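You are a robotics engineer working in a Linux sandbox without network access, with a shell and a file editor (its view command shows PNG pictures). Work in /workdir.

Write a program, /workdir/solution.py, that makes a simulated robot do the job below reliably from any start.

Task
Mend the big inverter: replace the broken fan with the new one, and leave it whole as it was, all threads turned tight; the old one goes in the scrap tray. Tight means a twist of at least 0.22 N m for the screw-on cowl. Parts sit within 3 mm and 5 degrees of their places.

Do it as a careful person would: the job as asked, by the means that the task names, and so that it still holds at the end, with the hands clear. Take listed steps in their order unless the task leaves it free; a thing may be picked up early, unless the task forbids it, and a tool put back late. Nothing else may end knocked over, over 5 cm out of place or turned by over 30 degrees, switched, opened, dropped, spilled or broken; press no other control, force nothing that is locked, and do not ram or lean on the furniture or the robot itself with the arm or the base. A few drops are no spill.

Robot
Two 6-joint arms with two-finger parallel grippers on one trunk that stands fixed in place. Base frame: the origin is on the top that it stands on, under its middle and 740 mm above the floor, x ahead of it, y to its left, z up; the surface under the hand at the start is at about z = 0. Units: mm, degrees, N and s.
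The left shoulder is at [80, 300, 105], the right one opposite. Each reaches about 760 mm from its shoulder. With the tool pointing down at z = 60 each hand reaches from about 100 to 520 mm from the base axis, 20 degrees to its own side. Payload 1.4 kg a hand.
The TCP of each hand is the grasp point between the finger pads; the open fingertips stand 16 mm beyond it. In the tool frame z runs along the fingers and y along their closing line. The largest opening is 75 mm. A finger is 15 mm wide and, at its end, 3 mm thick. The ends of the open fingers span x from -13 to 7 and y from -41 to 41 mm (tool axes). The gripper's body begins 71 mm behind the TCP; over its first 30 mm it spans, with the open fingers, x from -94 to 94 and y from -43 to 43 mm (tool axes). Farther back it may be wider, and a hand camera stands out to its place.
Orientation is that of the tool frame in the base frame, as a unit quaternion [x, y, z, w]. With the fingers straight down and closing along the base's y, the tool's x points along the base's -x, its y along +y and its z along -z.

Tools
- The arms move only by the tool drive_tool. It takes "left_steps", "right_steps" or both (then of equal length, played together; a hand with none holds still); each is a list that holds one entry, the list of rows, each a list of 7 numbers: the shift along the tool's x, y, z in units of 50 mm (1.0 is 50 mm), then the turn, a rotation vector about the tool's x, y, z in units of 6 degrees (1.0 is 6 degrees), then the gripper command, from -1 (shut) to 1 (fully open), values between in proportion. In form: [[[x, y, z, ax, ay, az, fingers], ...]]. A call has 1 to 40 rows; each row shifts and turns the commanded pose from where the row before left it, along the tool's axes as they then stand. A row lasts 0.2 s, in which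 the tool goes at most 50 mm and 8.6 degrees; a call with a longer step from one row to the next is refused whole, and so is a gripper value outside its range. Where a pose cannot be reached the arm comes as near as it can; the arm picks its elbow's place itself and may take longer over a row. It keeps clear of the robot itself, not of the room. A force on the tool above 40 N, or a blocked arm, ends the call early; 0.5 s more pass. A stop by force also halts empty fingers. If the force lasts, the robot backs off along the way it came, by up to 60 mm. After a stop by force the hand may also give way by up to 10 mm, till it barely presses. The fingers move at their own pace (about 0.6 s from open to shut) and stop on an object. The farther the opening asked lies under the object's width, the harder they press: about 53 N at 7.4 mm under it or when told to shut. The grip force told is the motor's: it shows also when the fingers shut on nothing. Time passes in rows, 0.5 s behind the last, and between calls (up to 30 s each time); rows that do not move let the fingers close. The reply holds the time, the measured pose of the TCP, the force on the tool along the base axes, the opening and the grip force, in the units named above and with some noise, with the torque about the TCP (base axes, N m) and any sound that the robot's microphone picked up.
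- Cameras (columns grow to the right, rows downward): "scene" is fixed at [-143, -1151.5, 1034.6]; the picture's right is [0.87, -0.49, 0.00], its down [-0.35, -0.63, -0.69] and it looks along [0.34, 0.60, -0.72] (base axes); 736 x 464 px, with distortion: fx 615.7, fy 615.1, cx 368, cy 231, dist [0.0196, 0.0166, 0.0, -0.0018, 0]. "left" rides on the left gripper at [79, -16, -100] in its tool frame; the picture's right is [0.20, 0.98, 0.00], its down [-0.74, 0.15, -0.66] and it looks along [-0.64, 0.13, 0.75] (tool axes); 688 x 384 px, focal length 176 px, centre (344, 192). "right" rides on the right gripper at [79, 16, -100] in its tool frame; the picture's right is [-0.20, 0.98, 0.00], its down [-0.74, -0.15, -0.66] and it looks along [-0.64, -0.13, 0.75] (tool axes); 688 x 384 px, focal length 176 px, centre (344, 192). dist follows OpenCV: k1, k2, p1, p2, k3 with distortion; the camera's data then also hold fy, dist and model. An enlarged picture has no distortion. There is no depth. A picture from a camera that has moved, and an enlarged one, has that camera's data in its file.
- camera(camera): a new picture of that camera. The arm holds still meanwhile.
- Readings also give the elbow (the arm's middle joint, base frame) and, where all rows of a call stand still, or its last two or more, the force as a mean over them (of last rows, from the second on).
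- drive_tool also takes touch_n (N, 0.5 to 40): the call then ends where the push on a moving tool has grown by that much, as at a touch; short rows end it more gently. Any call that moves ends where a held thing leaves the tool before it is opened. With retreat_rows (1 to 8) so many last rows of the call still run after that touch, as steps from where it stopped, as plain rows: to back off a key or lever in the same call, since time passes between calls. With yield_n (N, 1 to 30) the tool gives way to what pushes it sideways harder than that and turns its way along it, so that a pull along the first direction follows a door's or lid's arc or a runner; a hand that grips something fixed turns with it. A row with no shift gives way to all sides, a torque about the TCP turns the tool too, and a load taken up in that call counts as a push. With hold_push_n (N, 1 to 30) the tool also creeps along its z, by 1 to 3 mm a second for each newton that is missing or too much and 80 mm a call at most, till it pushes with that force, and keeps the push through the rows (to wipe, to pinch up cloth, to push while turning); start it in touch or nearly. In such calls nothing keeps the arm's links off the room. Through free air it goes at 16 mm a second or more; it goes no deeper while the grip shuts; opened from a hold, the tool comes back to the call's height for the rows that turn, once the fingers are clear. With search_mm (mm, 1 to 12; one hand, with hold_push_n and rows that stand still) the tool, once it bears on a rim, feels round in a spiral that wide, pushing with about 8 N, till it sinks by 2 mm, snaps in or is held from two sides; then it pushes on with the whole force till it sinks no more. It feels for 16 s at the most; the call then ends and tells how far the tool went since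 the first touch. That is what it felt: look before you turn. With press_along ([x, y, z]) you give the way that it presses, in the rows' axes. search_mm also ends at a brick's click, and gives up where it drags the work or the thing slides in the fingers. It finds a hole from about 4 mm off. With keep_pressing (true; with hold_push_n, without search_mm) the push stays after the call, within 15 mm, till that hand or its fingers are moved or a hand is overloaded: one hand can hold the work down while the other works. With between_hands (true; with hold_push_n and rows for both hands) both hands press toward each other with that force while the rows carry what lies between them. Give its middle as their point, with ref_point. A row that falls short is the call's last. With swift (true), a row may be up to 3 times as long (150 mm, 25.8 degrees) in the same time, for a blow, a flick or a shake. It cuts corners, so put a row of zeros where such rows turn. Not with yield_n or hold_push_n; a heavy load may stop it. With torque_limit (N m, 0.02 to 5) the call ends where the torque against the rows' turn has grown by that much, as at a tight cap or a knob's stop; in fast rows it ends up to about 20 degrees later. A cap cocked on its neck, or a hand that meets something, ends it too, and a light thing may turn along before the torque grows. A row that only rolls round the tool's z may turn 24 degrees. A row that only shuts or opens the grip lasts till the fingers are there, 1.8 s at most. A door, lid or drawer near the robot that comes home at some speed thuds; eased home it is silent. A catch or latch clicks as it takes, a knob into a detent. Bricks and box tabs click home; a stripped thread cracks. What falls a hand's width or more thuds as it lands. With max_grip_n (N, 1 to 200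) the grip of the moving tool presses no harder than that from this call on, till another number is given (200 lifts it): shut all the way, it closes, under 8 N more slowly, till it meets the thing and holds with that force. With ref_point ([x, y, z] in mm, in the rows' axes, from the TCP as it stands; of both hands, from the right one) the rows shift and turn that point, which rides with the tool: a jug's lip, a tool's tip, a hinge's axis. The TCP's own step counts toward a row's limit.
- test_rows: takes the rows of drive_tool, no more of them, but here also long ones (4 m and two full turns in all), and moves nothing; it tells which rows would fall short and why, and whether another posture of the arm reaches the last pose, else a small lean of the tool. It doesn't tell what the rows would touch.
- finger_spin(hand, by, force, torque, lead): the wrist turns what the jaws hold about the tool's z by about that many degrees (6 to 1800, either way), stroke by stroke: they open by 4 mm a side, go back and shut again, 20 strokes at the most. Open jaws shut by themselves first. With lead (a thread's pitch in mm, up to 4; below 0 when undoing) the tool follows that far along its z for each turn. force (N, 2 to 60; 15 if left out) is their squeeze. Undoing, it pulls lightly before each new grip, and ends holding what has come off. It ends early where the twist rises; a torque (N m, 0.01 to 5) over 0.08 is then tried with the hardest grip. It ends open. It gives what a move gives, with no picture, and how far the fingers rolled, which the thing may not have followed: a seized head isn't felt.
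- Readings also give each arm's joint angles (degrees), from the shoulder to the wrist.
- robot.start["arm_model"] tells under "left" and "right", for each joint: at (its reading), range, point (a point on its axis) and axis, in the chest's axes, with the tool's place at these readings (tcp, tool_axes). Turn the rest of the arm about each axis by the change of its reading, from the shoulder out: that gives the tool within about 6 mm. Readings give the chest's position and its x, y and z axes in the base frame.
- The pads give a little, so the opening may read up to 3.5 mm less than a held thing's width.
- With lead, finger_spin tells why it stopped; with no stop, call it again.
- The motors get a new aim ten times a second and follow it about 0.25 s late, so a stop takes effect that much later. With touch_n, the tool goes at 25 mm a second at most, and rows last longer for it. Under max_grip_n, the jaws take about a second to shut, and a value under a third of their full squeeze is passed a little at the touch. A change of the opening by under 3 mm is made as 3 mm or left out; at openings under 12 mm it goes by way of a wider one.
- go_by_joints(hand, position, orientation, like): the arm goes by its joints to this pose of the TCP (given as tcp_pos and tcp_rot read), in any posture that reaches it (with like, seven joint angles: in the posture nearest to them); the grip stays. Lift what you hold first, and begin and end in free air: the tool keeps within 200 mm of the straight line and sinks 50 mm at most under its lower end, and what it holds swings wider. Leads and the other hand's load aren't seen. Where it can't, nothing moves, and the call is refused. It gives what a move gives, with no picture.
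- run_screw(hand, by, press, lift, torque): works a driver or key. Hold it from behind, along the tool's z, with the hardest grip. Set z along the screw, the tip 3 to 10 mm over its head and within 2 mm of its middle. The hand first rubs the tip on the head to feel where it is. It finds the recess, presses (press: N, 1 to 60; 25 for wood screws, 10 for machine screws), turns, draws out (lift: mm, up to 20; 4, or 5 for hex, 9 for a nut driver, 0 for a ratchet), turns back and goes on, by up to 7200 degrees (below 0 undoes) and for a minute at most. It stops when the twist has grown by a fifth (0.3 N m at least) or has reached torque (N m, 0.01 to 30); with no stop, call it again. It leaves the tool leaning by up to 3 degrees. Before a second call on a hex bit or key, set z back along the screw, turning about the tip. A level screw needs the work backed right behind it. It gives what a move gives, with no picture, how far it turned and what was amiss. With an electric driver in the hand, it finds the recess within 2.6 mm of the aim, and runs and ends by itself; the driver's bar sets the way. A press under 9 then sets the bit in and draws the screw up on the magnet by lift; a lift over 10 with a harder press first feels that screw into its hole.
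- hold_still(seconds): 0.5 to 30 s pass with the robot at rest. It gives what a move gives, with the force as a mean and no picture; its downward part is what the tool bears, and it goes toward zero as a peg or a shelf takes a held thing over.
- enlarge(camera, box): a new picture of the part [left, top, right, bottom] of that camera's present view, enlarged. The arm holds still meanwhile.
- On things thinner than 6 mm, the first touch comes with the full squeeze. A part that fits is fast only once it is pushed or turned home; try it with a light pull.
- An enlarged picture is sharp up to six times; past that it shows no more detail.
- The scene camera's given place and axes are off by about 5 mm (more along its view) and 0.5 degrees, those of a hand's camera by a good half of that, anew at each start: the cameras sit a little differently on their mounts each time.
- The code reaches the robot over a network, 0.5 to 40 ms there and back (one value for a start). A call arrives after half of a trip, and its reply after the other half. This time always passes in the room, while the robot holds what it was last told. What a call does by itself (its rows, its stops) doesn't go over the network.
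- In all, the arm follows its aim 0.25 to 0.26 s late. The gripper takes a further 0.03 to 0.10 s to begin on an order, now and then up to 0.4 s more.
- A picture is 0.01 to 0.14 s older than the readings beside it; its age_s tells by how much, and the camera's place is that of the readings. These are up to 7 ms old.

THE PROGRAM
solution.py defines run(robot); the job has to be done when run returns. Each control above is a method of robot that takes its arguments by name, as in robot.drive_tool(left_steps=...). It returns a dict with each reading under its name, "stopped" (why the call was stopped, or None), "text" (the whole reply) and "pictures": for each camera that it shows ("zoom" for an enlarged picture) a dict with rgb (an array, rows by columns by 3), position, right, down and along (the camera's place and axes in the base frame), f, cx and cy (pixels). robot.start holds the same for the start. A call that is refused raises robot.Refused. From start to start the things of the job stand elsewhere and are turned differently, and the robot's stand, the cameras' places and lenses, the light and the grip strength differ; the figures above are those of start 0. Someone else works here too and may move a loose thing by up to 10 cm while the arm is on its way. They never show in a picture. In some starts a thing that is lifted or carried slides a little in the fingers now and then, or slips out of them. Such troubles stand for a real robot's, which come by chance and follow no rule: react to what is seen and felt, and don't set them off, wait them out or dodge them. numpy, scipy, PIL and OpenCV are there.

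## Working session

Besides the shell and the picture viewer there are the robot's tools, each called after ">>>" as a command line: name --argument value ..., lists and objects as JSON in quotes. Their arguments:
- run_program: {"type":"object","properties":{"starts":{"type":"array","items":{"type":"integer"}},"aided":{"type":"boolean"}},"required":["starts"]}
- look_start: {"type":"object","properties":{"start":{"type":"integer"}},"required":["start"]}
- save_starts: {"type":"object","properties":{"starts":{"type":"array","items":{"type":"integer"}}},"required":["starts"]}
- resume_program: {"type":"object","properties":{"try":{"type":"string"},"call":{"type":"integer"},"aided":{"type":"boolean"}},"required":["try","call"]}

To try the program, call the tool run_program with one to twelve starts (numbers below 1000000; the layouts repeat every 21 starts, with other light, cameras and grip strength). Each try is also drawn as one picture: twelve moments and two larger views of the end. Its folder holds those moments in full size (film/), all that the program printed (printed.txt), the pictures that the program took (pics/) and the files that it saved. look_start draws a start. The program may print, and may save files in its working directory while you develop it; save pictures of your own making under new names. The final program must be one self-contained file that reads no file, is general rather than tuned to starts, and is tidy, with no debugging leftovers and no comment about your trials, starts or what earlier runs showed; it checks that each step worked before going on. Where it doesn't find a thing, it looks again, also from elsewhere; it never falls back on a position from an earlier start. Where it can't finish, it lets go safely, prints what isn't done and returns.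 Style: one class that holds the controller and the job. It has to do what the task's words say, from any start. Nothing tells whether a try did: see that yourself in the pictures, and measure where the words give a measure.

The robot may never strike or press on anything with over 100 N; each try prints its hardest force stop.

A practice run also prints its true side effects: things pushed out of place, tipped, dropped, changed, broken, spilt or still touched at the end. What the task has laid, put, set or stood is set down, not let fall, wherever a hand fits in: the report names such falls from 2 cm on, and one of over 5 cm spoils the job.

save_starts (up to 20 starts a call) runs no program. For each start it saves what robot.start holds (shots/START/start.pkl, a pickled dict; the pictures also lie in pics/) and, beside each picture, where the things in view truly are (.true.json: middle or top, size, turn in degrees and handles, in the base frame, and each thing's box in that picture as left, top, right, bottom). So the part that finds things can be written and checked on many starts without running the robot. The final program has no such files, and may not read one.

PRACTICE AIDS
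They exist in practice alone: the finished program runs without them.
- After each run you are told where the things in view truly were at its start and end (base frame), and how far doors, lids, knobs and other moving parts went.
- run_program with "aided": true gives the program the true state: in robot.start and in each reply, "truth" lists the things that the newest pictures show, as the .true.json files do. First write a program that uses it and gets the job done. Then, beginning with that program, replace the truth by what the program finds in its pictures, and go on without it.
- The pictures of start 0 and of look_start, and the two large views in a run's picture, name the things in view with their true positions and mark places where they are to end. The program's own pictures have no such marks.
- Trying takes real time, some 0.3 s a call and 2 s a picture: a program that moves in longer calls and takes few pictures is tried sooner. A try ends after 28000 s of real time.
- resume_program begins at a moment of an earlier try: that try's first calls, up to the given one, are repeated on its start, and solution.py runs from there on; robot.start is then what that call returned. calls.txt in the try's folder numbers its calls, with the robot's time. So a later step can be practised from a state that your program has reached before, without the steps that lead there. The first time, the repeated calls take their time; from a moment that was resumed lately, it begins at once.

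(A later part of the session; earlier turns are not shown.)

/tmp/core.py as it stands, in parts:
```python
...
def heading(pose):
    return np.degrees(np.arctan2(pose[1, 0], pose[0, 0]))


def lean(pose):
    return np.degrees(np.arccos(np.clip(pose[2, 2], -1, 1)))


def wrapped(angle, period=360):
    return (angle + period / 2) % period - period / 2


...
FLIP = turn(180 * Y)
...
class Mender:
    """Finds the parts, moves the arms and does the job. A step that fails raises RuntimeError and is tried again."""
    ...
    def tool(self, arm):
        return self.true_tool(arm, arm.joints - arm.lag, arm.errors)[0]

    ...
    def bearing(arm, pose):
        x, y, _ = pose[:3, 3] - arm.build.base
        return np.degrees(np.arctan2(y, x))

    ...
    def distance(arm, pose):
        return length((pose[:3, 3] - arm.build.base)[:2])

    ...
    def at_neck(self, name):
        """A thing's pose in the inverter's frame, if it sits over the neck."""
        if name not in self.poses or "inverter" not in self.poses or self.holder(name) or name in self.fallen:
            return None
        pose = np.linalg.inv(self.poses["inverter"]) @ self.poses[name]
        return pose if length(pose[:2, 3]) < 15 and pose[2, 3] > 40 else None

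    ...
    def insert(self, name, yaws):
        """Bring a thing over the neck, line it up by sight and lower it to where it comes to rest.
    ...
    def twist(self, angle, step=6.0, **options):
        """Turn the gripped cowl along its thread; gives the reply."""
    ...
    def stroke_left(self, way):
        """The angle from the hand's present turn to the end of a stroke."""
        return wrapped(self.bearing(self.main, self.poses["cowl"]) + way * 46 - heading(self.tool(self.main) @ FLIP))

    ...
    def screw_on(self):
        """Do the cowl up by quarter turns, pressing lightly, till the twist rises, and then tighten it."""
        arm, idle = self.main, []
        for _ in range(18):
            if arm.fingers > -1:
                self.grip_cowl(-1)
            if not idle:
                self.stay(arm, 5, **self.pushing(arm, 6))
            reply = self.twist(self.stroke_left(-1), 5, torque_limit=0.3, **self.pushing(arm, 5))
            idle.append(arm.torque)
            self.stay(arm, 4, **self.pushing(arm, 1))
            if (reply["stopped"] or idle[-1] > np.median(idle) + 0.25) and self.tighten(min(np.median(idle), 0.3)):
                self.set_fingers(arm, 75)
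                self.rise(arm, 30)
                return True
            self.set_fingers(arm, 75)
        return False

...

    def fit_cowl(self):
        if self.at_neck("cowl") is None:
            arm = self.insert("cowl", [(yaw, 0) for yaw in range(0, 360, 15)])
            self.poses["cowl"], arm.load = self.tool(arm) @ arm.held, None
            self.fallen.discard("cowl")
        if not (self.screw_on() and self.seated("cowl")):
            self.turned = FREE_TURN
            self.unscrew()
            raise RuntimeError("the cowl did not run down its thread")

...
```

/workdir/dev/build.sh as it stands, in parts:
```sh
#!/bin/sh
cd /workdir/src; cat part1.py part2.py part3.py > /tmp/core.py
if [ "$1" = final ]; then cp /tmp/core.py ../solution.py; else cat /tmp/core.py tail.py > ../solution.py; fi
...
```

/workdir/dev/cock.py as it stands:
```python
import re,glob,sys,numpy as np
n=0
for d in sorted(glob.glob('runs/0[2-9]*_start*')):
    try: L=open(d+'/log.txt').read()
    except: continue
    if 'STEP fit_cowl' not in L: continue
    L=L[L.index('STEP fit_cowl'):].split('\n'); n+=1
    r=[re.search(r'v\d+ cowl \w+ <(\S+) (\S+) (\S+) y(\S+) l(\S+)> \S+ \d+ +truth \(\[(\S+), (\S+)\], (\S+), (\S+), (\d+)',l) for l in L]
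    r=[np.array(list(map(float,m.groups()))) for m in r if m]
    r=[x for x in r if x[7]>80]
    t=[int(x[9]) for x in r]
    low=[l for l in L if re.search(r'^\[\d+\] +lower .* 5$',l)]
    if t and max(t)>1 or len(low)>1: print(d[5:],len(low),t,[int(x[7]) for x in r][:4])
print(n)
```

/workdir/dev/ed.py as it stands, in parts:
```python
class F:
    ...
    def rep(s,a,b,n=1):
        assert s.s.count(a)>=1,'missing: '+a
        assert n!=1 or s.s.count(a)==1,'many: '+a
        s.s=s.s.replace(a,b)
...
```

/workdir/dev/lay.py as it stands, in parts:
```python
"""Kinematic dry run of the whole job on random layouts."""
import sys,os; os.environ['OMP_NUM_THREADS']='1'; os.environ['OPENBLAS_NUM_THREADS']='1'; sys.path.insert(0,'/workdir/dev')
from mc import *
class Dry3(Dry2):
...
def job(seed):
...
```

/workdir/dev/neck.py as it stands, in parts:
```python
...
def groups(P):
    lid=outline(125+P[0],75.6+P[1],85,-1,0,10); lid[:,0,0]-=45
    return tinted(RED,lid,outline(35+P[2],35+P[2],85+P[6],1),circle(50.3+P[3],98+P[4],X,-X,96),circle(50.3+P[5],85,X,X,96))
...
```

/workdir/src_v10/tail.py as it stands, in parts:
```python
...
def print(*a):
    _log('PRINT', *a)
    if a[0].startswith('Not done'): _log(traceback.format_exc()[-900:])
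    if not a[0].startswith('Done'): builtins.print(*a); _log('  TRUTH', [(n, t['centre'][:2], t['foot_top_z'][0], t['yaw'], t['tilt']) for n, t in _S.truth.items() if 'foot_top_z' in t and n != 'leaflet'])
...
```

```bash
cd /workdir; cat > /tmp/e.py <<'E'
import sys; sys.path.insert(0,'/workdir/dev')
from ed import F
with F('part3.py') as f:
    f.rep('''    def fit_cowl(self):
        if self.at_neck("cowl") is None:
            arm = self.insert("cowl", [(yaw, 0) for yaw in range(0, 360, 15)])
''','''    def fit_cowl(self):
        """The thread takes whole turns, so the cowl is set on as it is to end: with its bar along the inverter."""
        if self.at_neck("cowl") is None:
            arm = self.insert("cowl", [(yaw, 60 * (yaw % 180 != 0)) for yaw in range(0, 360, 15)])
''')
    f.rep("reply = self.twist(self.stroke_left(-1), 5,","reply = self.twist(min(self.stroke_left(-1), -10), 5,")
E
python3 /tmp/e.py; dev/build.sh; awk 'length>120' /tmp/core.py; cat > dev/cy.py <<'E'
import sys,os; sys.path.insert(0,'/workdir/dev'); os.environ['WIDE']='0.1'
import lay
from lay import *
_so=Mender.screw_on
def so(s):
    a=s.main; t=s.tool(a); 
    s.out.append(f"Y{wrapped(heading(s.poses['cowl'])-heading(s.poses['inverter']),180):.0f} h{wrapped(heading(t@FLIP)-s.bearing(a,s.poses['cowl'])):.0f} w{a.grip.width} t{180-lean(a.grip.pose):.0f} r{s.distance(a,s.poses['cowl']):.0f}")
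    return _so(s)
Dry3.screw_on=so
def real(seed):
    m=mk(seed); P=m.poses; lay.layout=lambda rng:(P['inverter'],P['new fan'],P['tray']); return job(seed)
if __name__=='__main__':
    from multiprocessing import Pool
    with Pool(2) as P:
        for r in P.imap(real,range(21)): print(r[0],r[1],[o for o in r[3] if 'put' not in o],len(r[3]),flush=True)
E
timeout 550 python3 dev/cy.py
```

```text
1 0 ['Y-0 h-19 w48 t20 r212'] 4
1 1 ['Y-0 h53 w14 t30 r268'] 4
1 2 ['Y0 h14 w48 t20 r317'] 4
1 3 ['Y-0 h36 w48 t20 r269'] 4
1 4 ['Y0 h20 w48 t20 r308'] 4
1 5 ['Y-0 h-38 w48 t20 r265'] 4
1 6 ['Y0 h18 w48 t20 r296'] 4
1 7 ['Y0 h1 w14 t20 r237'] 4
1 8 ['Y0 h-16 w48 t20 r217'] 4
1 9 ['Y0 h-27 w48 t20 r297'] 4
1 10 ['Y0 h-19 w14 t20 r216'] 4
1 11 ['Y0 h5 w48 t20 r343'] 5
1 12 ['Y0 h-12 w48 t20 r301'] 4
1 13 ['Y0 h-20 w48 t20 r200'] 4
1 14 ['Y0 h-20 w48 t20 r314'] 4
1 15 ['Y0 h3 w48 t20 r361'] 4
1 16 ['Y0 h40 w48 t20 r305'] 4
1 17 ['Y0 h48 w14 t20 r307'] 5
1 18 ['Y0 h40 w14 t20 r208'] 4
1 19 ['Y0 h0 w48 t20 r312'] 4
1 20 ['Y0 h2 w48 t20 r303'] 4
```

>>> run_program --starts '[223,224,225,226,227,228,229,230,231,232,233,234]' --aided true

```text
start 223: the program ran to its end; ended at 585 s after 478 calls; force stops 0; side effects: none; picture: runs/063_start223/film.png
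truly, at the start (base frame, mm): big inverter middle [280.0, -311.0, 49.0], turned -124.0 degrees; new fan middle [309.0, -71.0, 21.0], turned -132.0 degrees; screw-on cowl middle [255.0, -348.0, 118.0], turned -124.0 degrees; mend scrap top [227.0, -573.0, 4.0], turned -55.0 degrees; leaflet middle [649.0, -361.0, 203.0], turned -87.0 degrees; scrap tray middle [227.0, -573.0, 15.0], turned -55.0 degrees
truly, at the end (base frame, mm): big inverter middle [280.0, -311.0, 49.0], turned -124.0 degrees; screw-on cowl middle [255.0, -348.0, 118.0], turned -20.0 degrees; broken fan middle [229.0, -575.0, 25.0], turned -145.0 degrees; mend scrap top [227.0, -573.0, 4.0], turned -55.0 degrees; scrap tray middle [227.0, -573.0, 15.0], turned -55.0 degrees; leaflet middle [649.0, -361.0, 203.0], turned -87.0 degrees

start 224: the program ran to its end; ended at 733 s after 569 calls; force stops 0; side effects: none; picture: runs/063_start224/film.png
truly, at the start (base frame, mm): big inverter middle [358.0, -151.0, 49.0], turned -91.0 degrees; new fan middle [298.0, 196.0, 21.0], turned 77.0 degrees; screw-on cowl middle [358.0, -196.0, 118.0], turned -91.0 degrees; mend scrap top [365.0, -539.0, 4.0], turned -119.0 degrees; scrap tray middle [365.0, -539.0, 15.0], turned -119.0 degrees; leaflet middle [657.0, -87.0, 203.0], turned -93.0 degrees
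truly, at the end (base frame, mm): big inverter middle [358.0, -151.0, 49.0], turned -91.0 degrees; new fan middle [358.0, -196.0, 76.0], turned 89.0 degrees; screw-on cowl middle [358.0, -196.0, 118.0], turned -76.0 degrees; broken fan middle [366.0, -540.0, 25.0], turned 151.0 degrees; mend scrap top [365.0, -539.0, 4.0], turned -119.0 degrees; scrap tray middle [365.0, -539.0, 15.0], turned -119.0 degrees
Setback: the new fan slipped out of the hand.
Setback: the cowl slipped out of the hand.
Setback: the cowl was not where it had been.

start 225: the program ran to its end; ended at 598 s after 490 calls; force stops 0; side effects: none; picture: runs/063_start225/film.png
truly, at the start (base frame, mm): big inverter middle [422.0, -299.0, 49.0], turned -94.0 degrees; new fan middle [396.0, -97.0, 21.0], turned -176.0 degrees; screw-on cowl middle [420.0, -344.0, 118.0], turned -94.0 degrees; mend scrap top [225.0, -608.0, 4.0], turned -117.0 degrees; scrap tray middle [225.0, -608.0, 15.0], turned -117.0 degrees
truly, at the end (base frame, mm): big inverter middle [423.0, -299.0, 49.0], turned -94.0 degrees; screw-on cowl middle [420.0, -344.0, 118.0], turned -94.0 degrees; broken fan middle [227.0, -609.0, 25.0], turned -117.0 degrees; mend scrap top [225.0, -608.0, 4.0], turned -117.0 degrees; scrap tray middle [225.0, -608.0, 15.0], turned -117.0 degrees; leaflet middle [656.0, -277.0, 203.0], turned -90.0 degrees

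start 226: the program ran to its end; ended at 591 s after 470 calls; force stops 0; side effects: none; picture: runs/063_start226/film.png
truly, at the start (base frame, mm): big inverter middle [339.0, 321.0, 49.0], turned -53.0 degrees; new fan middle [314.0, 627.0, 21.0], turned -174.0 degrees; screw-on cowl middle [366.0, 285.0, 118.0], turned -53.0 degrees; mend scrap top [307.0, -79.0, 4.0], turned -75.0 degrees; scrap tray middle [307.0, -79.0, 15.0], turned -75.0 degrees; leaflet middle [645.0, 218.0, 203.0], turned -92.0 degrees
truly, at the end (base frame, mm): big inverter middle [339.0, 321.0, 49.0], turned -53.0 degrees; new fan middle [366.0, 285.0, 76.0], turned 126.0 degrees; screw-on cowl middle [366.0, 285.0, 118.0], turned -52.0 degrees; broken fan middle [309.0, -82.0, 25.0], turned -60.0 degrees; mend scrap top [307.0, -79.0, 4.0], turned -75.0 degrees; scrap tray middle [307.0, -79.0, 15.0], turned -75.0 degrees; leaflet middle [645.0, 218.0, 203.0], turned -92.0 degrees

start 227: the program ran to its end; ended at 673 s after 548 calls; force stops 0; side effects: none; picture: runs/063_start227/film.png
truly, at the start (base frame, mm): big inverter middle [362.0, -145.0, 49.0], turned -111.0 degrees; new fan middle [376.0, 176.0, 21.0], turned 48.0 degrees; screw-on cowl middle [346.0, -187.0, 118.0], turned -111.0 degrees; mend scrap top [333.0, -451.0, 4.0], turned -124.0 degrees; scrap tray middle [333.0, -451.0, 15.0], turned -124.0 degrees; leaflet middle [654.0, -52.0, 203.0], turned -93.0 degrees
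truly, at the end (base frame, mm): big inverter middle [362.0, -145.0, 49.0], turned -111.0 degrees; new fan middle [346.0, -187.0, 76.0], turned 70.0 degrees; screw-on cowl middle [346.0, -187.0, 118.0], turned -111.0 degrees; broken fan middle [333.0, -450.0, 25.0], turned 146.0 degrees; mend scrap top [333.0, -451.0, 4.0], turned -124.0 degrees; scrap tray middle [333.0, -451.0, 15.0], turned -124.0 degrees

start 228: the program ran to its end; ended at 553 s after 447 calls; force stops 0; side effects: none; picture: runs/063_start228/film.png
truly, at the start (base frame, mm): big inverter middle [298.0, -240.0, 49.0], turned -133.0 degrees; new fan middle [181.0, -28.0, 21.0], turned 113.0 degrees; screw-on cowl middle [267.0, -273.0, 118.0], turned -133.0 degrees; mend scrap top [229.0, -643.0, 4.0], turned -109.0 degrees; leaflet middle [633.0, -240.0, 203.0], turned -90.0 degrees; scrap tray middle [229.0, -643.0, 15.0], turned -109.0 degrees
truly, at the end (base frame, mm): big inverter middle [298.0, -240.0, 49.0], turned -133.0 degrees; screw-on cowl middle [267.0, -273.0, 118.0], turned -134.0 degrees; broken fan middle [228.0, -645.0, 25.0], turned 161.0 degrees; mend scrap top [229.0, -643.0, 4.0], turned -109.0 degrees; scrap tray middle [229.0, -643.0, 15.0], turned -109.0 degrees; leaflet middle [633.0, -240.0, 203.0], turned -90.0 degrees

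start 229: the program ran to its end; ended at 577 s after 466 calls; force stops 0; side effects: none; picture: runs/063_start229/film.png
truly, at the start (base frame, mm): big inverter middle [375.0, -279.0, 49.0], turned -94.0 degrees; new fan middle [174.0, -92.0, 21.0], turned 16.0 degrees; screw-on cowl middle [372.0, -324.0, 118.0], turned -94.0 degrees; mend scrap top [294.0, -622.0, 4.0], turned -53.0 degrees; leaflet middle [647.0, -354.0, 203.0], turned -94.0 degrees; scrap tray middle [294.0, -622.0, 15.0], turned -53.0 degrees
truly, at the end (base frame, mm): big inverter middle [375.0, -279.0, 49.0], turned -94.0 degrees; screw-on cowl middle [372.0, -324.0, 118.0], turned -94.0 degrees; broken fan middle [295.0, -619.0, 25.0], turned -143.0 degrees; mend scrap top [294.0, -622.0, 4.0], turned -53.0 degrees; scrap tray middle [294.0, -622.0, 15.0], turned -53.0 degrees; leaflet middle [647.0, -354.0, 203.0], turned -94.0 degrees

start 230: the program ran to its end; ended at 589 s after 473 calls; force stops 0; side effects: none; picture: runs/063_start230/film.png
truly, at the start (base frame, mm): big inverter middle [364.0, -264.0, 49.0], turned -90.0 degrees; new fan middle [261.0, -74.0, 21.0], turned 36.0 degrees; screw-on cowl middle [364.0, -309.0, 118.0], turned -41.0 degrees; mend scrap top [311.0, -551.0, 4.0], turned -91.0 degrees; scrap tray middle [311.0, -551.0, 15.0], turned -91.0 degrees; leaflet middle [641.0, -268.0, 203.0], turned -90.0 degrees
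truly, at the end (base frame, mm): big inverter middle [364.0, -264.0, 49.0], turned -90.0 degrees; screw-on cowl middle [364.0, -309.0, 118.0], turned -90.0 degrees; broken fan middle [310.0, -553.0, 25.0], turned 179.0 degrees; mend scrap top [311.0, -551.0, 4.0], turned -91.0 degrees; scrap tray middle [311.0, -551.0, 15.0], turned -91.0 degrees; leaflet middle [641.0, -268.0, 203.0], turned -90.0 degrees

start 231: the program ran to its end; ended at 595 s after 482 calls; force stops 0; side effects: none; picture: runs/063_start231/film.png
truly, at the start (base frame, mm): big inverter middle [292.0, -315.0, 49.0], turned -123.0 degrees; new fan middle [253.0, -46.0, 21.0], turned -151.0 degrees; screw-on cowl middle [267.0, -353.0, 118.0], turned -123.0 degrees; mend scrap top [198.0, -585.0, 4.0], turned -67.0 degrees; leaflet middle [644.0, -352.0, 203.0], turned -91.0 degrees; scrap tray middle [198.0, -585.0, 15.0], turned -67.0 degrees
truly, at the end (base frame, mm): big inverter middle [292.0, -315.0, 49.0], turned -123.0 degrees; screw-on cowl middle [267.0, -353.0, 118.0], turned -124.0 degrees; broken fan middle [198.0, -585.0, 25.0], turned -156.0 degrees; mend scrap top [198.0, -585.0, 4.0], turned -67.0 degrees; scrap tray middle [198.0, -585.0, 15.0], turned -67.0 degrees; leaflet middle [644.0, -352.0, 203.0], turned -91.0 degrees

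start 232: the program ran to its end; ended at 603 s after 488 calls; force stops 0; side effects: none; picture: runs/063_start232/film.png
truly, at the start (base frame, mm): big inverter middle [332.0, -179.0, 49.0], turned -110.0 degrees; new fan middle [148.0, 126.0, 21.0], turned -136.0 degrees; screw-on cowl middle [317.0, -221.0, 118.0], turned -106.0 degrees; mend scrap top [344.0, -570.0, 4.0], turned -99.0 degrees; leaflet middle [655.0, -217.0, 203.0], turned -90.0 degrees; scrap tray middle [344.0, -570.0, 15.0], turned -99.0 degrees
truly, at the end (base frame, mm): big inverter middle [332.0, -179.0, 49.0], turned -110.0 degrees; screw-on cowl middle [316.0, -221.0, 118.0], turned -110.0 degrees; broken fan middle [345.0, -573.0, 25.0], turned 171.0 degrees; mend scrap top [344.0, -570.0, 4.0], turned -99.0 degrees; scrap tray middle [344.0, -570.0, 15.0], turned -99.0 degrees; leaflet middle [655.0, -217.0, 203.0], turned -90.0 degrees

start 233: the program ran to its end; ended at 606 s after 483 calls; force stops 0; side effects: none; picture: runs/063_start233/film.png
truly, at the start (base frame, mm): big inverter middle [338.0, -162.0, 49.0], turned -58.0 degrees; new fan middle [451.0, 57.0, 21.0], turned 173.0 degrees; screw-on cowl middle [362.0, -200.0, 118.0], turned -58.0 degrees; mend scrap top [431.0, -522.0, 4.0], turned -104.0 degrees; leaflet middle [650.0, -243.0, 203.0], turned -91.0 degrees; scrap tray middle [431.0, -522.0, 15.0], turned -104.0 degrees
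truly, at the end (base frame, mm): big inverter middle [338.0, -162.0, 49.0], turned -58.0 degrees; new fan middle [362.0, -200.0, 76.0], turned 122.0 degrees; screw-on cowl middle [362.0, -200.0, 118.0], turned -58.0 degrees; broken fan middle [430.0, -525.0, 25.0], turned -30.0 degrees; mend scrap top [431.0, -522.0, 4.0], turned -104.0 degrees; scrap tray middle [431.0, -522.0, 15.0], turned -104.0 degrees; leaflet middle [650.0, -243.0, 203.0], turned -91.0 degrees

start 234: the program ran to its end; ended at 557 s after 459 calls; force stops 0; side effects: none; picture: runs/063_start234/film.png
truly, at the start (base frame, mm): big inverter middle [300.0, -354.0, 49.0], turned -75.0 degrees; new fan middle [349.0, -87.0, 21.0], turned 113.0 degrees; screw-on cowl middle [312.0, -397.0, 118.0], turned -75.0 degrees; mend scrap top [235.0, -614.0, 4.0], turned -82.0 degrees; scrap tray middle [235.0, -614.0, 15.0], turned -82.0 degrees
truly, at the end (base frame, mm): big inverter middle [300.0, -354.0, 49.0], turned -75.0 degrees; screw-on cowl middle [312.0, -397.0, 118.0], turned -75.0 degrees; broken fan middle [234.0, -616.0, 25.0], turned -83.0 degrees; mend scrap top [235.0, -614.0, 4.0], turned -82.0 degrees; scrap tray middle [235.0, -614.0, 15.0], turned -82.0 degrees; leaflet middle [633.0, -303.0, 203.0], turned -90.0 degrees
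```

```bash
cd /workdir; f=runs/063_start223/log.txt; n=$(grep -n "STEP fit_cowl" $f | head -1 | cut -d: -f1); tail -n +$n $f | sed -n '18,75p' | cut -c1-190; python3 dev/cock.py | tail -6
```

```text
[343]      d1 <356.9 -497.9 95.4 y-119.7 l20.9> e [-0.7 -0.2  1.4 -0.3  0.1  0.2] F [-5.2, 1.8, -1.9] Tz -0.01 o 32.0  
[343]   lower right <357.5 -498.0 66.0 y-119.8 l20.7>
[344]       d2 <358.2 -498.6 90.8 y-119.7 l20.9> e [ 0.9 -0.5  1.3 -0.3 -0.1  0.2] F [-0.7, 0.1, 1.9] Tz -0.02 o 32.0  
[345]       d2 <357.9 -498.5 84.1 y-119.6 l20.9> e [ 0.4 -0.6  0.5 -0.1  0.2  0.1] F [-0.6, -0.1, 2.1] Tz -0.02 o 32.0  
[346]       d2 <357.5 -498.0 77.2 y-119.7 l20.8> e [ 0.1  0.1 -0.6 -0.1 -0.   0.2] F [0.9, -1.1, 1.3] Tz -0.04 o 32.0  
[347]       d2 <357.8 -497.5 73.0 y-119.7 l20.6> e [-0.   0.   1.1 -0.  -0.2  0.2] F [0.0, 0.4, 1.9] Tz 0.01 o 32.0  
[348]       d2 <357.2 -497.2 65.8 y-119.6 l20.6> e [-0.3  0.9 -0.1 -0.  -0.1  0.2] F [-0.3, 0.1, 1.9] Tz 0.03 o 32.0  
[348]    = -0.10
[348]   clasp right cowl grip(w14 c3 phi20)
[349]       d1 <358.3 -497.8 64.4 y-119.6 l20.6> e [ 0.6 -0.1 -1.5  0.1 -0.   0.1] F [-6.1, 2.8, 0.6] Tz -0.04 o 13.4  
[350]      d4 <360.3 -498.7 73.7 y-119.7 l20.6> e [ 1.9 -1.1 -2.8 -0.  -0.2 -0. ] F [-3.0, 1.5, -2.5] Tz -0.03 o 13.4  
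[351]      d5 <363.0 -499.4 104.2 y-119.8 l20.4> e [ 2.6 -0.8 -3.6  0.1 -0.3  0. ] F [-1.0, 1.3, -3.2] Tz -0.05 o 13.4  
[351]   check_load right
[352]       v46 cowl OK <361.9 -503.7 39.8 y60.2 l0.8> 0.98 121 ('slid', array([ 0.5,  0.4,  0.9,  0. , -0. ,  0.3])) truth ([361.0, -500.0], 39.0, -120.0, 0)
[352]  approach right <252.9 -349.7 157.5 y-18.7 l20.1> [ 0.  0. 38.]
[354]      d7 <364.8 -501.3 190.8 y-123.9 l23.0> e [ 1.9 -2.  -4.6  0.3  0.  -0.4] F [0.0, 0.9, -3.4] Tz -0.07 o 13.4  
[355]      d23 <251.5 -351.8 193.9 y-20.3 l19.7> e [-1.2 -0.8 -1.5  0.4  0.2 -1.2] F [2.5, -0.4, 1.7] Tz -0.06 o 13.4  
[356]      d1 <252.1 -349.0 194.4 y-18.3 l19.8> e [-0.8  0.9 -1.   0.3  0.2  0.5] F [0.1, -0.3, -3.5] Tz -0.03 o 13.4  
[356]   = True
[356]  check_load right
[357]      v47 cowl OK <255.6 -349.6 130.0 y161.5 l0.3> 0.98 121 ('slid', array([ 0.1, -0. , -0.1, -0. ,  0. ,  0. ])) truth ([255.0, -347.0], 129.0, -19.0, 0)
[357]  look right inverter
[358]      v48 inverter OK <257.2 -351.5 1.7 y-124.1 l0.1> 0.98 50  truth ([280.0, -311.0], 0.0, -124.0, 0)
[358]   = True
[359]     d2 <252.0 -349.0 182.8 y-18.3 l19.9> e [-0.1  0.3  0.8  0.2  0.1  0.5] F [2.9, 0.6, 2.5] Tz -0.02 o 13.4  
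[359]  lower right <252.0 -350.0 158.1 y-18.8 l20.1> 5
[360]      d2 <252.4 -349.1 180.4 y-18.3 l20.2> e [ 0.3  0.4  0.5  0.2 -0.1  0.5] F [2.7, -0.4, 2.9] Tz 0.02 o 13.4  
[361]      d2 <252.7 -349.8 177.0 y-18.3 l20.1> e [ 0.8  0.3  0.2  0.1 -0.   0.5] F [0.6, 0.0, 1.5] Tz 0.03 o 13.4  
[362]      d2 <252.7 -350.4 174.3 y-18.4 l20.1> e [ 0.7 -0.3  0.4 -0.1  0.   0.3] F [3.6, -1.0, 1.6] Tz 0.09 o 13.4  
[363]      d2 <251.3 -350.4 171.0 y-18.5 l20.4> e [-0.7 -0.3  0.  -0.3 -0.2  0.3] F [3.0, -1.2, 2.4] Tz 0.05 o 13.4  
[364]      d2 <251.6 -350.1 168.0 y-18.9 l20.1> e [-0.4 -0.   0.1 -0.1 -0.  -0.1] F [0.1, -0.8, 1.6] Tz 0.06 o 13.4  
[365]      d2 <253.0 -350.4 165.0 y-19.0 l20.2> e [ 1.  -0.6 -0.  -0.1 -0.1 -0.2] F [-0.4, 0.4, 1.2] Tz 0.08 o 13.4  
[366]      d2 <252.0 -350.2 161.8 y-19.0 l20.0> e [-0.  -0.3 -0.2 -0.1  0.1 -0.2] F [2.5, -0.3, 1.9] Tz 0.03 o 13.4  
[367]      d2 <252.5 -350.3 159.7 y-19.0 l20.0> e [ 0.5 -0.5  0.7 -0.   0.1 -0.3] F [3.1, -0.2, 1.7] Tz 0.02 o 13.4  
[368]      d2 <251.8 -350.1 156.9 y-19.2 l20.1> e [-0.   0.5  0.8  0.3 -0.1 -0.3] F [5.0, 2.5, 3.3] Tz -0.02 o 13.4 STOP row 2  the force on the tool changed by as muc 
[369]      d2 <252.1 -350.0 156.8 y-19.3 l20.1> e [ 0.2  0.   3.7  0.2 -0.  -0.3] F [-5.2, 3.1, -1.7] Tz -0.02 o 13.4 STOP row 2  the force on the tool changed by as muc 
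[370]      d2 <252.1 -350.0 156.7 y-19.3 l20.3> e [ 0.2  0.3  3.6  0.2 -0.3 -0.3] F [-5.5, 2.7, -0.9] Tz 0.0 o 13.4 STOP row 2  the force on the tool changed by as muc 
[370]   = -1.33
[370]  = right
[371]    d6 <252.0 -350.0 156.6 y-19.3 l20.6> e [ 0.   0.1 -0.2 -0.3 -0.3 -0. ] F [-3.2, 1.3, 2.2] Tz -0.03 o 13.4  
[371] twist -41.13 5
[372]     d9 <253.6 -347.7 155.7 y-57.9 l20.6> e [ 0.1 -0.  -0.6  0.2  0.1  2.5] F [-2.1, 0.4, 11.1] Tz 0.1 o 13.4  
[372]  = .
[373]    d5 <253.9 -347.4 156.1 y-59.7 l20.6> e [ 0.3  0.2  0.5 -0.3  0.2 -1.8] F [-2.7, 0.5, 1.3] Tz 0.05 o 13.4  
[374]    d1 <254.2 -347.5 156.1 y-59.7 l20.7> e [ 0.2 -0.4  0.  -0.  -0.1 -0.1] F [0.9, -0.1, 1.8] Tz 0.04 o 74.6  
[374] grip_cowl -1
[375]     d1 <254.2 -347.5 156.1 y-59.7 l20.7> e [ 0.2 -0.4  0.  -0.  -0.1 -0.1] F [0.6, 0.4, 1.5] Tz 0.07 o 74.6  
[376]     d2 <256.3 -348.0 158.6 y-60.0 l21.0> e [ 2.1 -0.4 -1.4 -0.1 -0.5 -0.1] F [-2.9, 0.0, -2.8] Tz -0.02 o 74.6  
[377]     d26 <253.5 -354.2 158.3 y30.7 l19.5> e [ 0.2 -2.1 -0.7 -0.9 -0.1 -1.4] F [0.4, 1.4, 0.0] Tz -0.07 o 74.6  
[377]  look right cowl
[378]      v49 cowl OK <255.6 -350.3 91.9 y-59.6 l0.1> 0.94 113  truth ([255.0, -348.0], 91.0, -60.0, 0)
[378]   = True
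[379]     d1 <254.6 -352.4 158.0 y31.5 l20.0> e [ 2.  -0.6  1.2 -0.2 -0.1  1. ] F [0.1, 1.2, 2.9] Tz -0.1 o 74.6  
[380]     d1 <251.8 -351.9 155.5 y31.1 l19.9> e [-0.8  0.1 -1.2  0.2  0.2  0.7] F [1.8, -0.4, 2.4] Tz 0.06 o 74.6  
[380]  clasp right cowl grip(w48 c9 phi20)
[381]      d1 <252.2 -351.9 155.6 y31.2 l20.2> e [-0.6 -0.3 -1.3 -0.1 -0.2  0.5] F [2.7, -1.0, 1.6] Tz 0.11 o 47.4  
[381] twist -91.55 5
[382]     d19 <253.2 -348.0 154.4 y-58.7 l20.0> e [-0.9  0.3 -1.9  0.5 -0.1  2.6] F [-0.9, -0.2, 12.5] Tz 0.08 o 47.4  
059_start180 1 [4, 0, 0, 0, 0, 0, 0, 0, 0, 0] [90, 92, 91, 90]
059_start181 3 [0, 0, 0, 0, 0, 0, 0, 0, 0] [91, 90, 90, 89]
059_start186 2 [0, 0, 0, 0, 0, 0, 0, 0, 0] [91, 90, 90, 89]
060_start197 2 [0, 0, 0, 0, 0, 0, 0, 0, 0] [91, 90, 90, 89]
061_start202 2 [0, 0, 0, 0, 0, 0, 0, 0, 0] [91, 90, 90, 89]
159
```

```bash
cd /workdir; f=runs/063_start224/log.txt; n=$(grep -n "STEP fit_cowl" $f | head -1 | cut -d: -f1); tail -n +$n $f | grep -vE "^\[[0-9]+\] +(d[0-9]|=|approach|travel|look)" | cut -c1-180 | head -50
```

```text
[376] STEP fit_cowl real 704s
[376] insert cowl .
[376]  fetch cowl .
[376]   plan cowl .
[382]       v48 cowl OK <156.1 -120.0 2.6 y149.9 l0.8> 0.77 115  truth ([155.0, -125.0], 0.0, -29.0, 0)
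[383]   lower right <154.8 -123.7 67.5 y59.7 l20.4>
[388]   clasp right cowl grip(w48 c9 phi20)
[391]   check_load right
[392]       v49 cowl OK <157.8 -113.6 44.2 y150.3 l1.6> 0.76 81 ('slid', array([0.3, 0.1, 0.1, 0.2, 0.1, 0.1])) truth ([155.0, -119.0], 40.0, -29.0, 1)
[394]   find_fallen right
[396]    search cowl
[397]     study cowl [ 159.3 -111.3    0. ]
[400]       lower right <159.4 -111.3 155.0 y62.4 l12.0>
[407]          t50 cowl OK [ 158.6 -113.4   33.2] lean 1 axis [ 0. -0.  1.] truth ([157.0, -118.0, 32.0], 0)
[407]          v51 cowl OK <157.8 -113.9 3.0 y-29.0 l0.6> 0.82 131  truth ([157.0, -118.0], 0.0, -29.0, 0)
[407] PRINT Setback: the cowl slipped out of the hand.
[407]   TRUTH [('big inverter', [358.0, -151.0], 0.0, -91.0, 0), ('new fan', [358.0, -196.0], 55.0, 89.0, 0), ('screw-on cowl', [157.0, -118.0], 0.0, -29.0, 0), ('scrap tray', [365
[407] insert cowl .
[407]  fetch cowl .
[407]   plan cowl .
[409]       test right hand would fall short: row 15, 16 (row 15: the arm would meet the robot's body; short by 5.0 mm and 0.0 degrees; another posture of the arm reaches the last 
[409]   plan cowl .
[414]       v52 cowl OK <157.9 -113.0 2.6 y-29.1 l1.0> 0.76 113  truth ([157.0, -118.0], 0.0, -29.0, 0)
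[415]   lower right <156.6 -117.1 67.4 y60.6 l20.7>
[420]   clasp right cowl grip(w48 c9 phi20)
[423]   check_load right
[424]       v53 cowl OK <159.0 -107.9 43.3 y-29.0 l1.7> 0.80 86 ('slid', array([0. , 0.1, 0.3, 0.3, 0.4, 0.2])) truth ([158.0, -113.0], 39.0, -29.0, 1)
[428]  check_load right
[429]      v54 cowl OK <361.2 -195.9 129.9 y-76.5 l0.2> 0.81 88 ('slid', array([ 0.2,  0. , -0.1,  0. ,  0.2,  0.2])) truth ([359.0, -197.0], 129.0, -76.0, 0)
[430]      v55 inverter OK <361.0 -194.7 0.9 y-90.9 l0.1> 0.94 50  truth ([358.0, -151.0], 0.0, -91.0, 0)
[431]  lower right <356.2 -196.0 158.3 y14.6 l20.8> 5
[443] twist -41.23 5
[446] grip_cowl -1
[451]      v56 cowl OK <359.4 -195.2 91.6 y-116.1 l0.1> 0.82 111  truth ([358.0, -196.0], 91.0, -116.0, 0)
[452]  clasp right cowl grip(w14 c3 phi20)
[453] twist -91.26 5
[456] grip_cowl -1
[461]      v57 cowl OK <354.0 -203.4 98.1 y-26.0 l0.2> 0.78 92  truth ([358.0, -196.0], 90.0, 155.0, 0)
[464]  clasp right cowl grip(w48 c9 phi20)
[465] twist -91.64 5
[468] grip_cowl -1
[473]      v58 cowl OK <353.2 -203.6 98.6 y97.7 l0.1> 0.78 102  truth ([358.0, -196.0], 90.0, 98.0, 0)
[474]  search cowl (88)
[475]   check_place right cowl [ 360. -188.   88.] <353.2 -203.6 98.6 y97.7 l0.1>
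[476]       v59 cowl OK <358.9 -195.0 90.4 y-82.4 l0.2> 0.76 115  truth ([358.0, -196.0], 90.0, 98.0, 0)
[476] PRINT Setback: the cowl was not where it had been.
[476]   TRUTH [('big inverter', [358.0, -151.0], 0.0, -91.0, 0), ('new fan', [358.0, -196.0], 55.0, 89.0, 0), ('screw-on cowl', [358.0, -196.0], 90.0, 98.0, 0), ('scrap tray', [365
[476] grip_cowl -1
[480]      v60 cowl OK <359.4 -195.1 90.8 y97.6 l0.2> 0.76 112  truth ([358.0, -196.0], 90.0, 98.0, 0)
[480]  lower right <356.0 -195.7 155.7 y7.5 l20.0>
```

```bash
cd /workdir; grep -E "^\[(42[4-8])\]" runs/063_start224/log.txt | cut -c1-300; grep -E "^\[(33[0-9]|34[0-2])\]" runs/063_start223/log.txt | grep -v " d[0-9]" | cut -c1-300; python3 dev/ov.py 063.224:56 063.224:57 063.224:58 063.224:59
```

```text
[424]       v53 cowl OK <159.0 -107.9 43.3 y-29.0 l1.7> 0.80 86 ('slid', array([0. , 0.1, 0.3, 0.3, 0.4, 0.2])) truth ([158.0, -113.0], 39.0, -29.0, 1)
[424]  approach right <357.8 -196.2 158.1 y14.2 l20.5> [ 0.  0. 38.]
[426]      d6 <159.2 -110.7 195.7 y61.3 l23.3> e [ 1.1  2.3 -0.2  1.1 -0.6  0.4] F [1.0, -1.7, -3.7] Tz 0.09 o 47.3  
[427]      d12 <355.6 -195.6 195.5 y15.3 l20.1> e [-2.  -0.  -0.6  0.3  0.6  1. ] F [-3.4, -1.1, -5.2] Tz 0.09 o 47.3  
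[428]      d1 <358.2 -197.2 195.3 y13.8 l20.7> e [-0.4  1.1 -0.8  0.  -0.1 -0.1] F [3.1, -0.4, 1.3] Tz 0.06 o 47.3  
[428]   = True
[428]  check_load right
[331]  look right inverter
[332]      v43 inverter OK <257.1 -350.9 1.1 y-124.0 l0.2> 0.91 112  truth ([280.0, -311.0], 0.0, -124.0, 0)
[332]   = True
[332]  look right filter
[333]      v44 filter OK <256.3 -349.8 86.4 y-123.9 l0.1> 0.88 122  truth ([255.0, -348.0], 85.0, -124.0, 0)
[333]   = True
[333]  = <-0.5 -1.1 85.3 y0.1 l0.2>
[333] PRINT Done: put the filter back.
[333] STEP fit_cowl real 616s
[333] insert cowl .
[333]  fetch cowl .
[333]   plan cowl .
[333]    = (right grip(w14 c3 phi20) None)
[334]   approach right <358.1 -497.7 66.2 y-119.9 l20.7> [ 0.1  0.4 32. ]
[340]    = True
[340]   look right cowl 22
[341]       v45 cowl OK <355.7 -501.8 1.1 y60.3 l0.7> 0.99 146  truth ([355.0, -498.0], 0.0, -120.0, 0)
[341]    = True
```

View /workdir/pics/a.png

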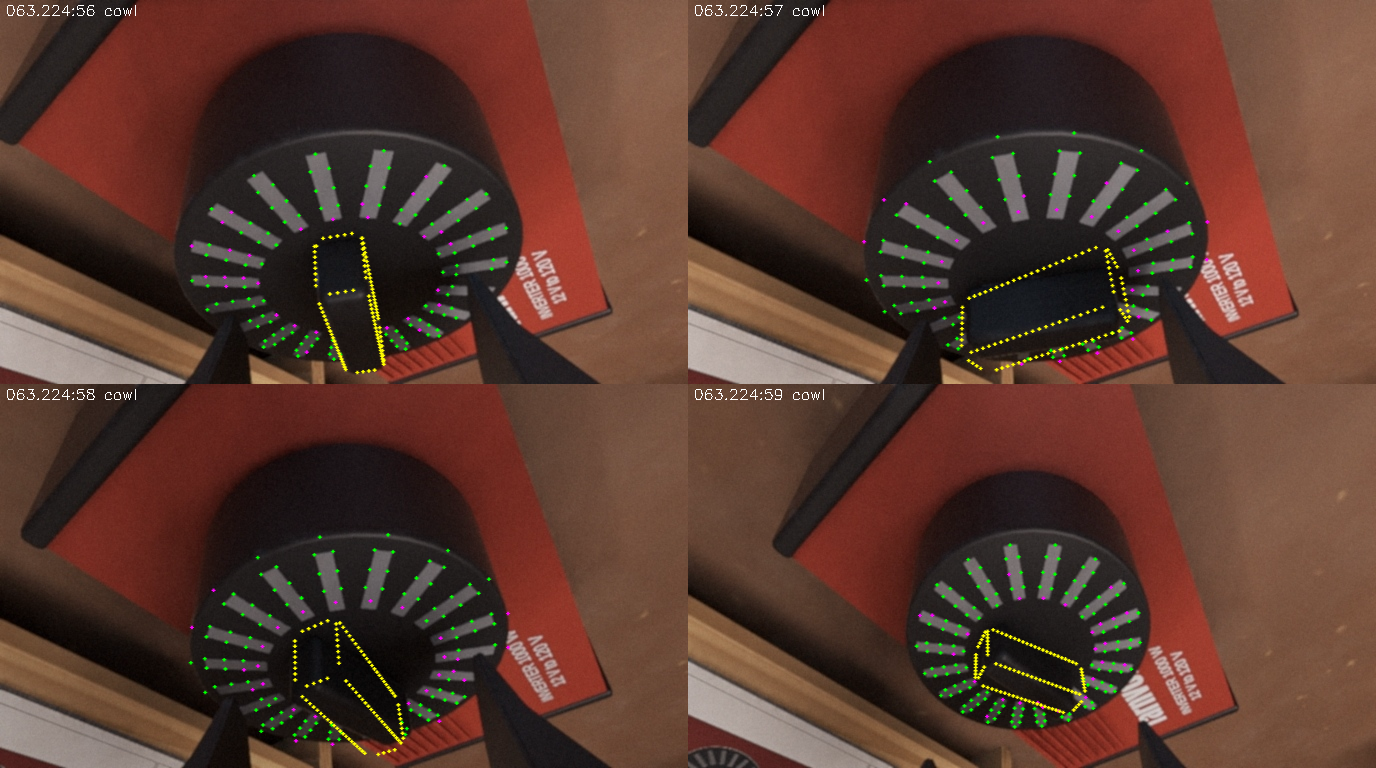

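```bash
cd /workdir; cat > dev/cz.py <<'E'
import re,glob,numpy as np
n=0; dz=[]; sh=[]
for d in sorted(glob.glob('runs/05[1-9]_start*')+glob.glob('runs/06*_start*')):
    try: L=open(d+'/log.txt').read()
    except: continue
    if 'STEP remove_cowl' not in L: continue
    L=L[L.index('STEP remove_cowl'):]; s=[]
    for m in re.finditer(r'v(\d+) (cowl|filter) OK <(\S+) (\S+) (\S+) y(\S+) l(\S+)> (\S+) (\d+) +truth \(\[(\S+), (\S+)\], (\S+), (\S+), (\d+)',L):
        g=m.groups(); z,tz=float(g[4]),float(g[11]); n+=1
        if g[1]=='cowl': s.append(float(g[7]))
        if tz>80: dz.append(z-tz)
        if abs(z-tz)>(4 if tz>80 else 6.5): print(d[5:],*g)
    sh.append((round(np.median(s),2),d[5:]))
print(n,np.percentile(dz,[0.5,5,50,95,99.5])); print(sorted(sh)[:10])
E
python3 dev/cz.py; cat dev/ov.py | head -40; cat dev/sim.py | head -40
```

```text
052_start118 30 cowl 178.5 51.7 9.2 -158.8 1.3 0.89 66 182.0 51.0 0.0 -159.0 0
052_start119 39 cowl 184.7 63.4 7.6 128.2 1.5 0.85 129 185.0 57.0 0.0 -51.0 0
052_start120 35 filter 223.6 50.3 7.4 -154.1 2.4 0.91 125 225.0 47.0 0.0 -34.0 0
052_start120 54 filter 224.5 50.4 7.5 -154.2 2.2 0.91 131 225.0 47.0 0.0 -34.0 0
052_start126 24 cowl 272.6 -358.5 94.6 -64.9 9.4 0.91 135 275.0 -360.0 82.0 -65.0 9
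052_start126 26 cowl 272.4 -359.0 94.5 -65.1 9.4 0.86 130 275.0 -360.0 82.0 -65.0 9
052_start126 28 cowl 272.5 -359.6 94.7 -65.0 9.3 0.90 122 275.0 -360.0 82.0 -65.0 9
057_start151 51 cowl 354.7 -197.0 94.2 64.0 4.4 0.70 95 357.0 -196.0 88.0 -115.0 5
057_start153 65 cowl 359.5 -305.5 94.9 44.9 4.4 0.69 93 361.0 -309.0 90.0 -136.0 4
059_start177 62 cowl 344.0 -193.1 95.1 66.2 4.1 0.95 127 344.0 -195.0 90.0 -113.0 4
059_start179 73 cowl 406.6 268.5 95.2 40.5 4.7 0.90 124 408.0 274.0 89.0 -139.0 5
059_start179 75 cowl 405.3 267.0 94.8 -48.7 5.2 0.92 143 403.0 271.0 87.0 132.0 5
059_start179 76 cowl 404.6 267.7 95.4 -48.7 5.3 0.93 142 403.0 271.0 87.0 132.0 5
059_start180 52 cowl 355.6 -254.5 95.0 53.4 4.2 0.82 112 361.0 -247.0 90.0 -127.0 4
063_start224 57 cowl 354.0 -203.4 98.1 -26.0 0.2 0.78 92 358.0 -196.0 90.0 155.0 0
063_start224 58 cowl 353.2 -203.6 98.6 97.7 0.1 0.78 102 358.0 -196.0 90.0 98.0 0
2630 [-0.9    -0.3     0.4     1.4     4.9295]
[(np.float64(0.77), '063_start224'), (np.float64(0.78), '057_start151'), (np.float64(0.8), '057_start153'), (np.float64(0.81), '060_start191'), (np.float64(0.81), '061_start209'), (np.float64(0.83), '051_start112'), (np.float64(0.83), '051_start113'), (np.float64(0.83), '052_start117'), (np.float64(0.83), '052_start121'), (np.float64(0.83), '053_start138')]
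import sys, pickle, cv2, numpy as np
sys.path.insert(0,'/tmp')
import core
from core import *
import __main__; __main__.Record=Record
TN={'cowl': 'screw-on cowl', 'filter': 'dust filter', 'old fan': 'broken fan', 'tray': 'scrap tray', 'inverter': 'big inverter'}
def rundir(run):
    import glob
    a,_,b=run.partition(".")
    return glob.glob(f"/workdir/runs/{int(a):03d}_start{b or chr(42)}")[0]
def load(run,n):
    import glob
    d=rundir(run)
    name,v,guesses,offsets,spread,bodies,r,p,t=pickle.load(open(f'{d}/v{n}.pkl','rb'))
    v.rgb=cv2.imdecode(v.rgb,1).astype(np.float32)
    return Record(name=name,view=v,guesses=guesses,offsets=offsets,spread=spread,bodies=bodies,r=r,p=p,t=t)
def draw(view,pose,shape,bodies,img=None,k=1,col=None):
    if img is None: img=cv2.resize(view.rgb.astype(np.uint8),None,fx=k,fy=k,interpolation=cv2.INTER_CUBIC)
    e=visible(view,pose,shape,bodies)
    if len(e)==0: return img
    px,ac=edge_pixels(view,pose,e); f,ac,cl=find_edges(view,pose,e,2)
    good=(abs(((f-px)*ac).sum(1))<1.2)&(cl>0.1)
    for p,g,a in zip(px,good,ac):
        c=col or ((0,255,0) if g else (255,0,255)); q=((p+.5)*k-.5)
        cv2.circle(img,tuple(np.round(q*16).astype(int).tolist()),20,c,-1,cv2.LINE_AA,4)
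    return img
def cov(s,pose): return [(pose,part,-0.8) for part in MODELS[s.name].solids]+list(s.bodies)
def save(imgs,cols=2,path='/workdir/pics/a.png'):
    h=max(i.shape[0] for i in imgs); w=max(i.shape[1] for i in imgs); rows=-(-len(imgs)//cols)
    M=np.zeros((rows*h,cols*w,3),np.uint8)
    for i,im in enumerate(imgs): M[i//cols*h:i//cols*h+im.shape[0],i%cols*w:i%cols*w+im.shape[1]]=im
    cv2.imwrite(path,M[...,::-1])
import os; REDO=os.environ.get('REDO')
_fit=core.fit; LAST=[None]
def f2(*a,**k):
    r=_fit(*a,**k); LAST.append(r); return r
core.fit=f2
def SPREAD(s): return {(5,5,3,0.5,0.5,5):ON_BENCH}.get(tuple(s.spread),s.spread)
def redo(s):
    m=MODELS[s.name]; LAST.clear(); hand=s.spread[1]<1; r=recognise(s.view,m,s.guesses,s.offsets,SPREAD(s),s.bodies,0.5 if hand else 0.6); p,share,count=max(LAST[1::2],key=lambda f:f[1]*f[2]/(f[2]+6))
"""Kinematic dry run of set_aside for tumbled things: planner + routes, no physics."""
import sys,os; os.environ['OMP_NUM_THREADS']='1'; os.environ['OPENBLAS_NUM_THREADS']='1'; sys.path.insert(0,'/workdir/dev')
from plans import *
ATT={'cowl':[(155,90),(180,0),(90,None)],'filter':[(180,0),(157,None)],'new fan':[(90,0),(90,90),(146,90),(127,0),(-1,None)]}
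class Dry(Mender):
    def call(s,c,**k): return {'text':'','stopped':None}
    def drive(s,arm,joints,*a,**k):
        if len(joints)==0: raise ValueError('empty')
        s.low=min(s.low,s.leeway(arm,joints).min())
        arm.joints=joints[-1]; arm.reading=arm.command=forward(arm.build,arm.joints)[0]; return {'stopped':None}
    def set_fingers(s,arm,o): arm.opening=min(o,75)
    def clasp(s,arm,name,grip):
        arm.opening=grip.width; arm.grip=grip; arm.held=nudged(np.linalg.inv(grip.pose),s.rng.normal(0,1,6)*(2,0,2,0,2,0)); s.out.append(f'w{grip.width}')
    def look(s,*a): return True
    def search(s,*a): pass
    def check_load(s,arm): arm.measured=False
    def put(s,arm,place):
        name=arm.load; Mender.put(s,arm,place); s.out[-1]+=f'>{lean(place):.0f}'
        if name in s.fallen: s.poses[name]=shift(*s.rng.normal(0,8,2),0)@s.poses[name]
    def approach(s,*a):
        r=Mender.approach(s,*a); s.bad+=not r; return r
def job(a):
    s,name,k,seed=a; rng=np.random.default_rng(seed); m=mk(s); m.__class__=Dry; m.rng=rng; m.out=[]; m.bad=0; m.low=99
    m.main.calibrated=True; mod=MODELS[name]; tilt,roll=ATT[name][k]; neck=m.poses['inverter'][:3,3]
    for a in m.arms: m.drive(a,m.within_reach(a,a.home)[None])
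    m.poses.pop(name,None); pts=np.vstack([p.corners for p in mod.solids])
    for _ in range(3000):
        R=turn(rng.uniform(0,360)*Z)@turn((tilt if tilt>0 else rng.uniform(20,100))*Y)@turn((rng.uniform(0,360) if roll is None else roll)*Z)
        if tilt<0: p=frame(neck+[0,0,90+lean(R)*.08]-R[:3,2]*12.5)@R; break
        p=frame(neck+[*rng.uniform(-280,280,2),-placed(R,pts)[:,2].min()])@R
        if m.clearance(placed(p,pts),m.things()+m.furniture(m.main))>2 and m.distance(m.main,p)<500 and p[0,3]>80 and not m.on_inverter(middle_of(mod,p),20): break
    m.poses[name]=p; m.fallen={name}; t0=time.time(); d=m.distance(m.main,p); ok=0
    for _ in range(3):
        try: m.set_aside(name); ok=1; break
        except RuntimeError as e: m.out.append('!'+str(e)[:14])
    return name,k,ok,' '.join(m.out) if ok else f'{s}/{seed} r{d:.0f} @{p[0,3]:.0f},{p[1,3]:.0f} '+' '.join(m.out),time.time()-t0,m.bad
if __name__=='__main__':
    from multiprocessing import Pool; from collections import Counter
    N=int(sys.argv[1]); jobs=[(i*2%21,n,k,i*100+k) for n in (sys.argv[2:] or ATT) for k in range(len(ATT[n])) for i in range(N)]
    res=[]
```

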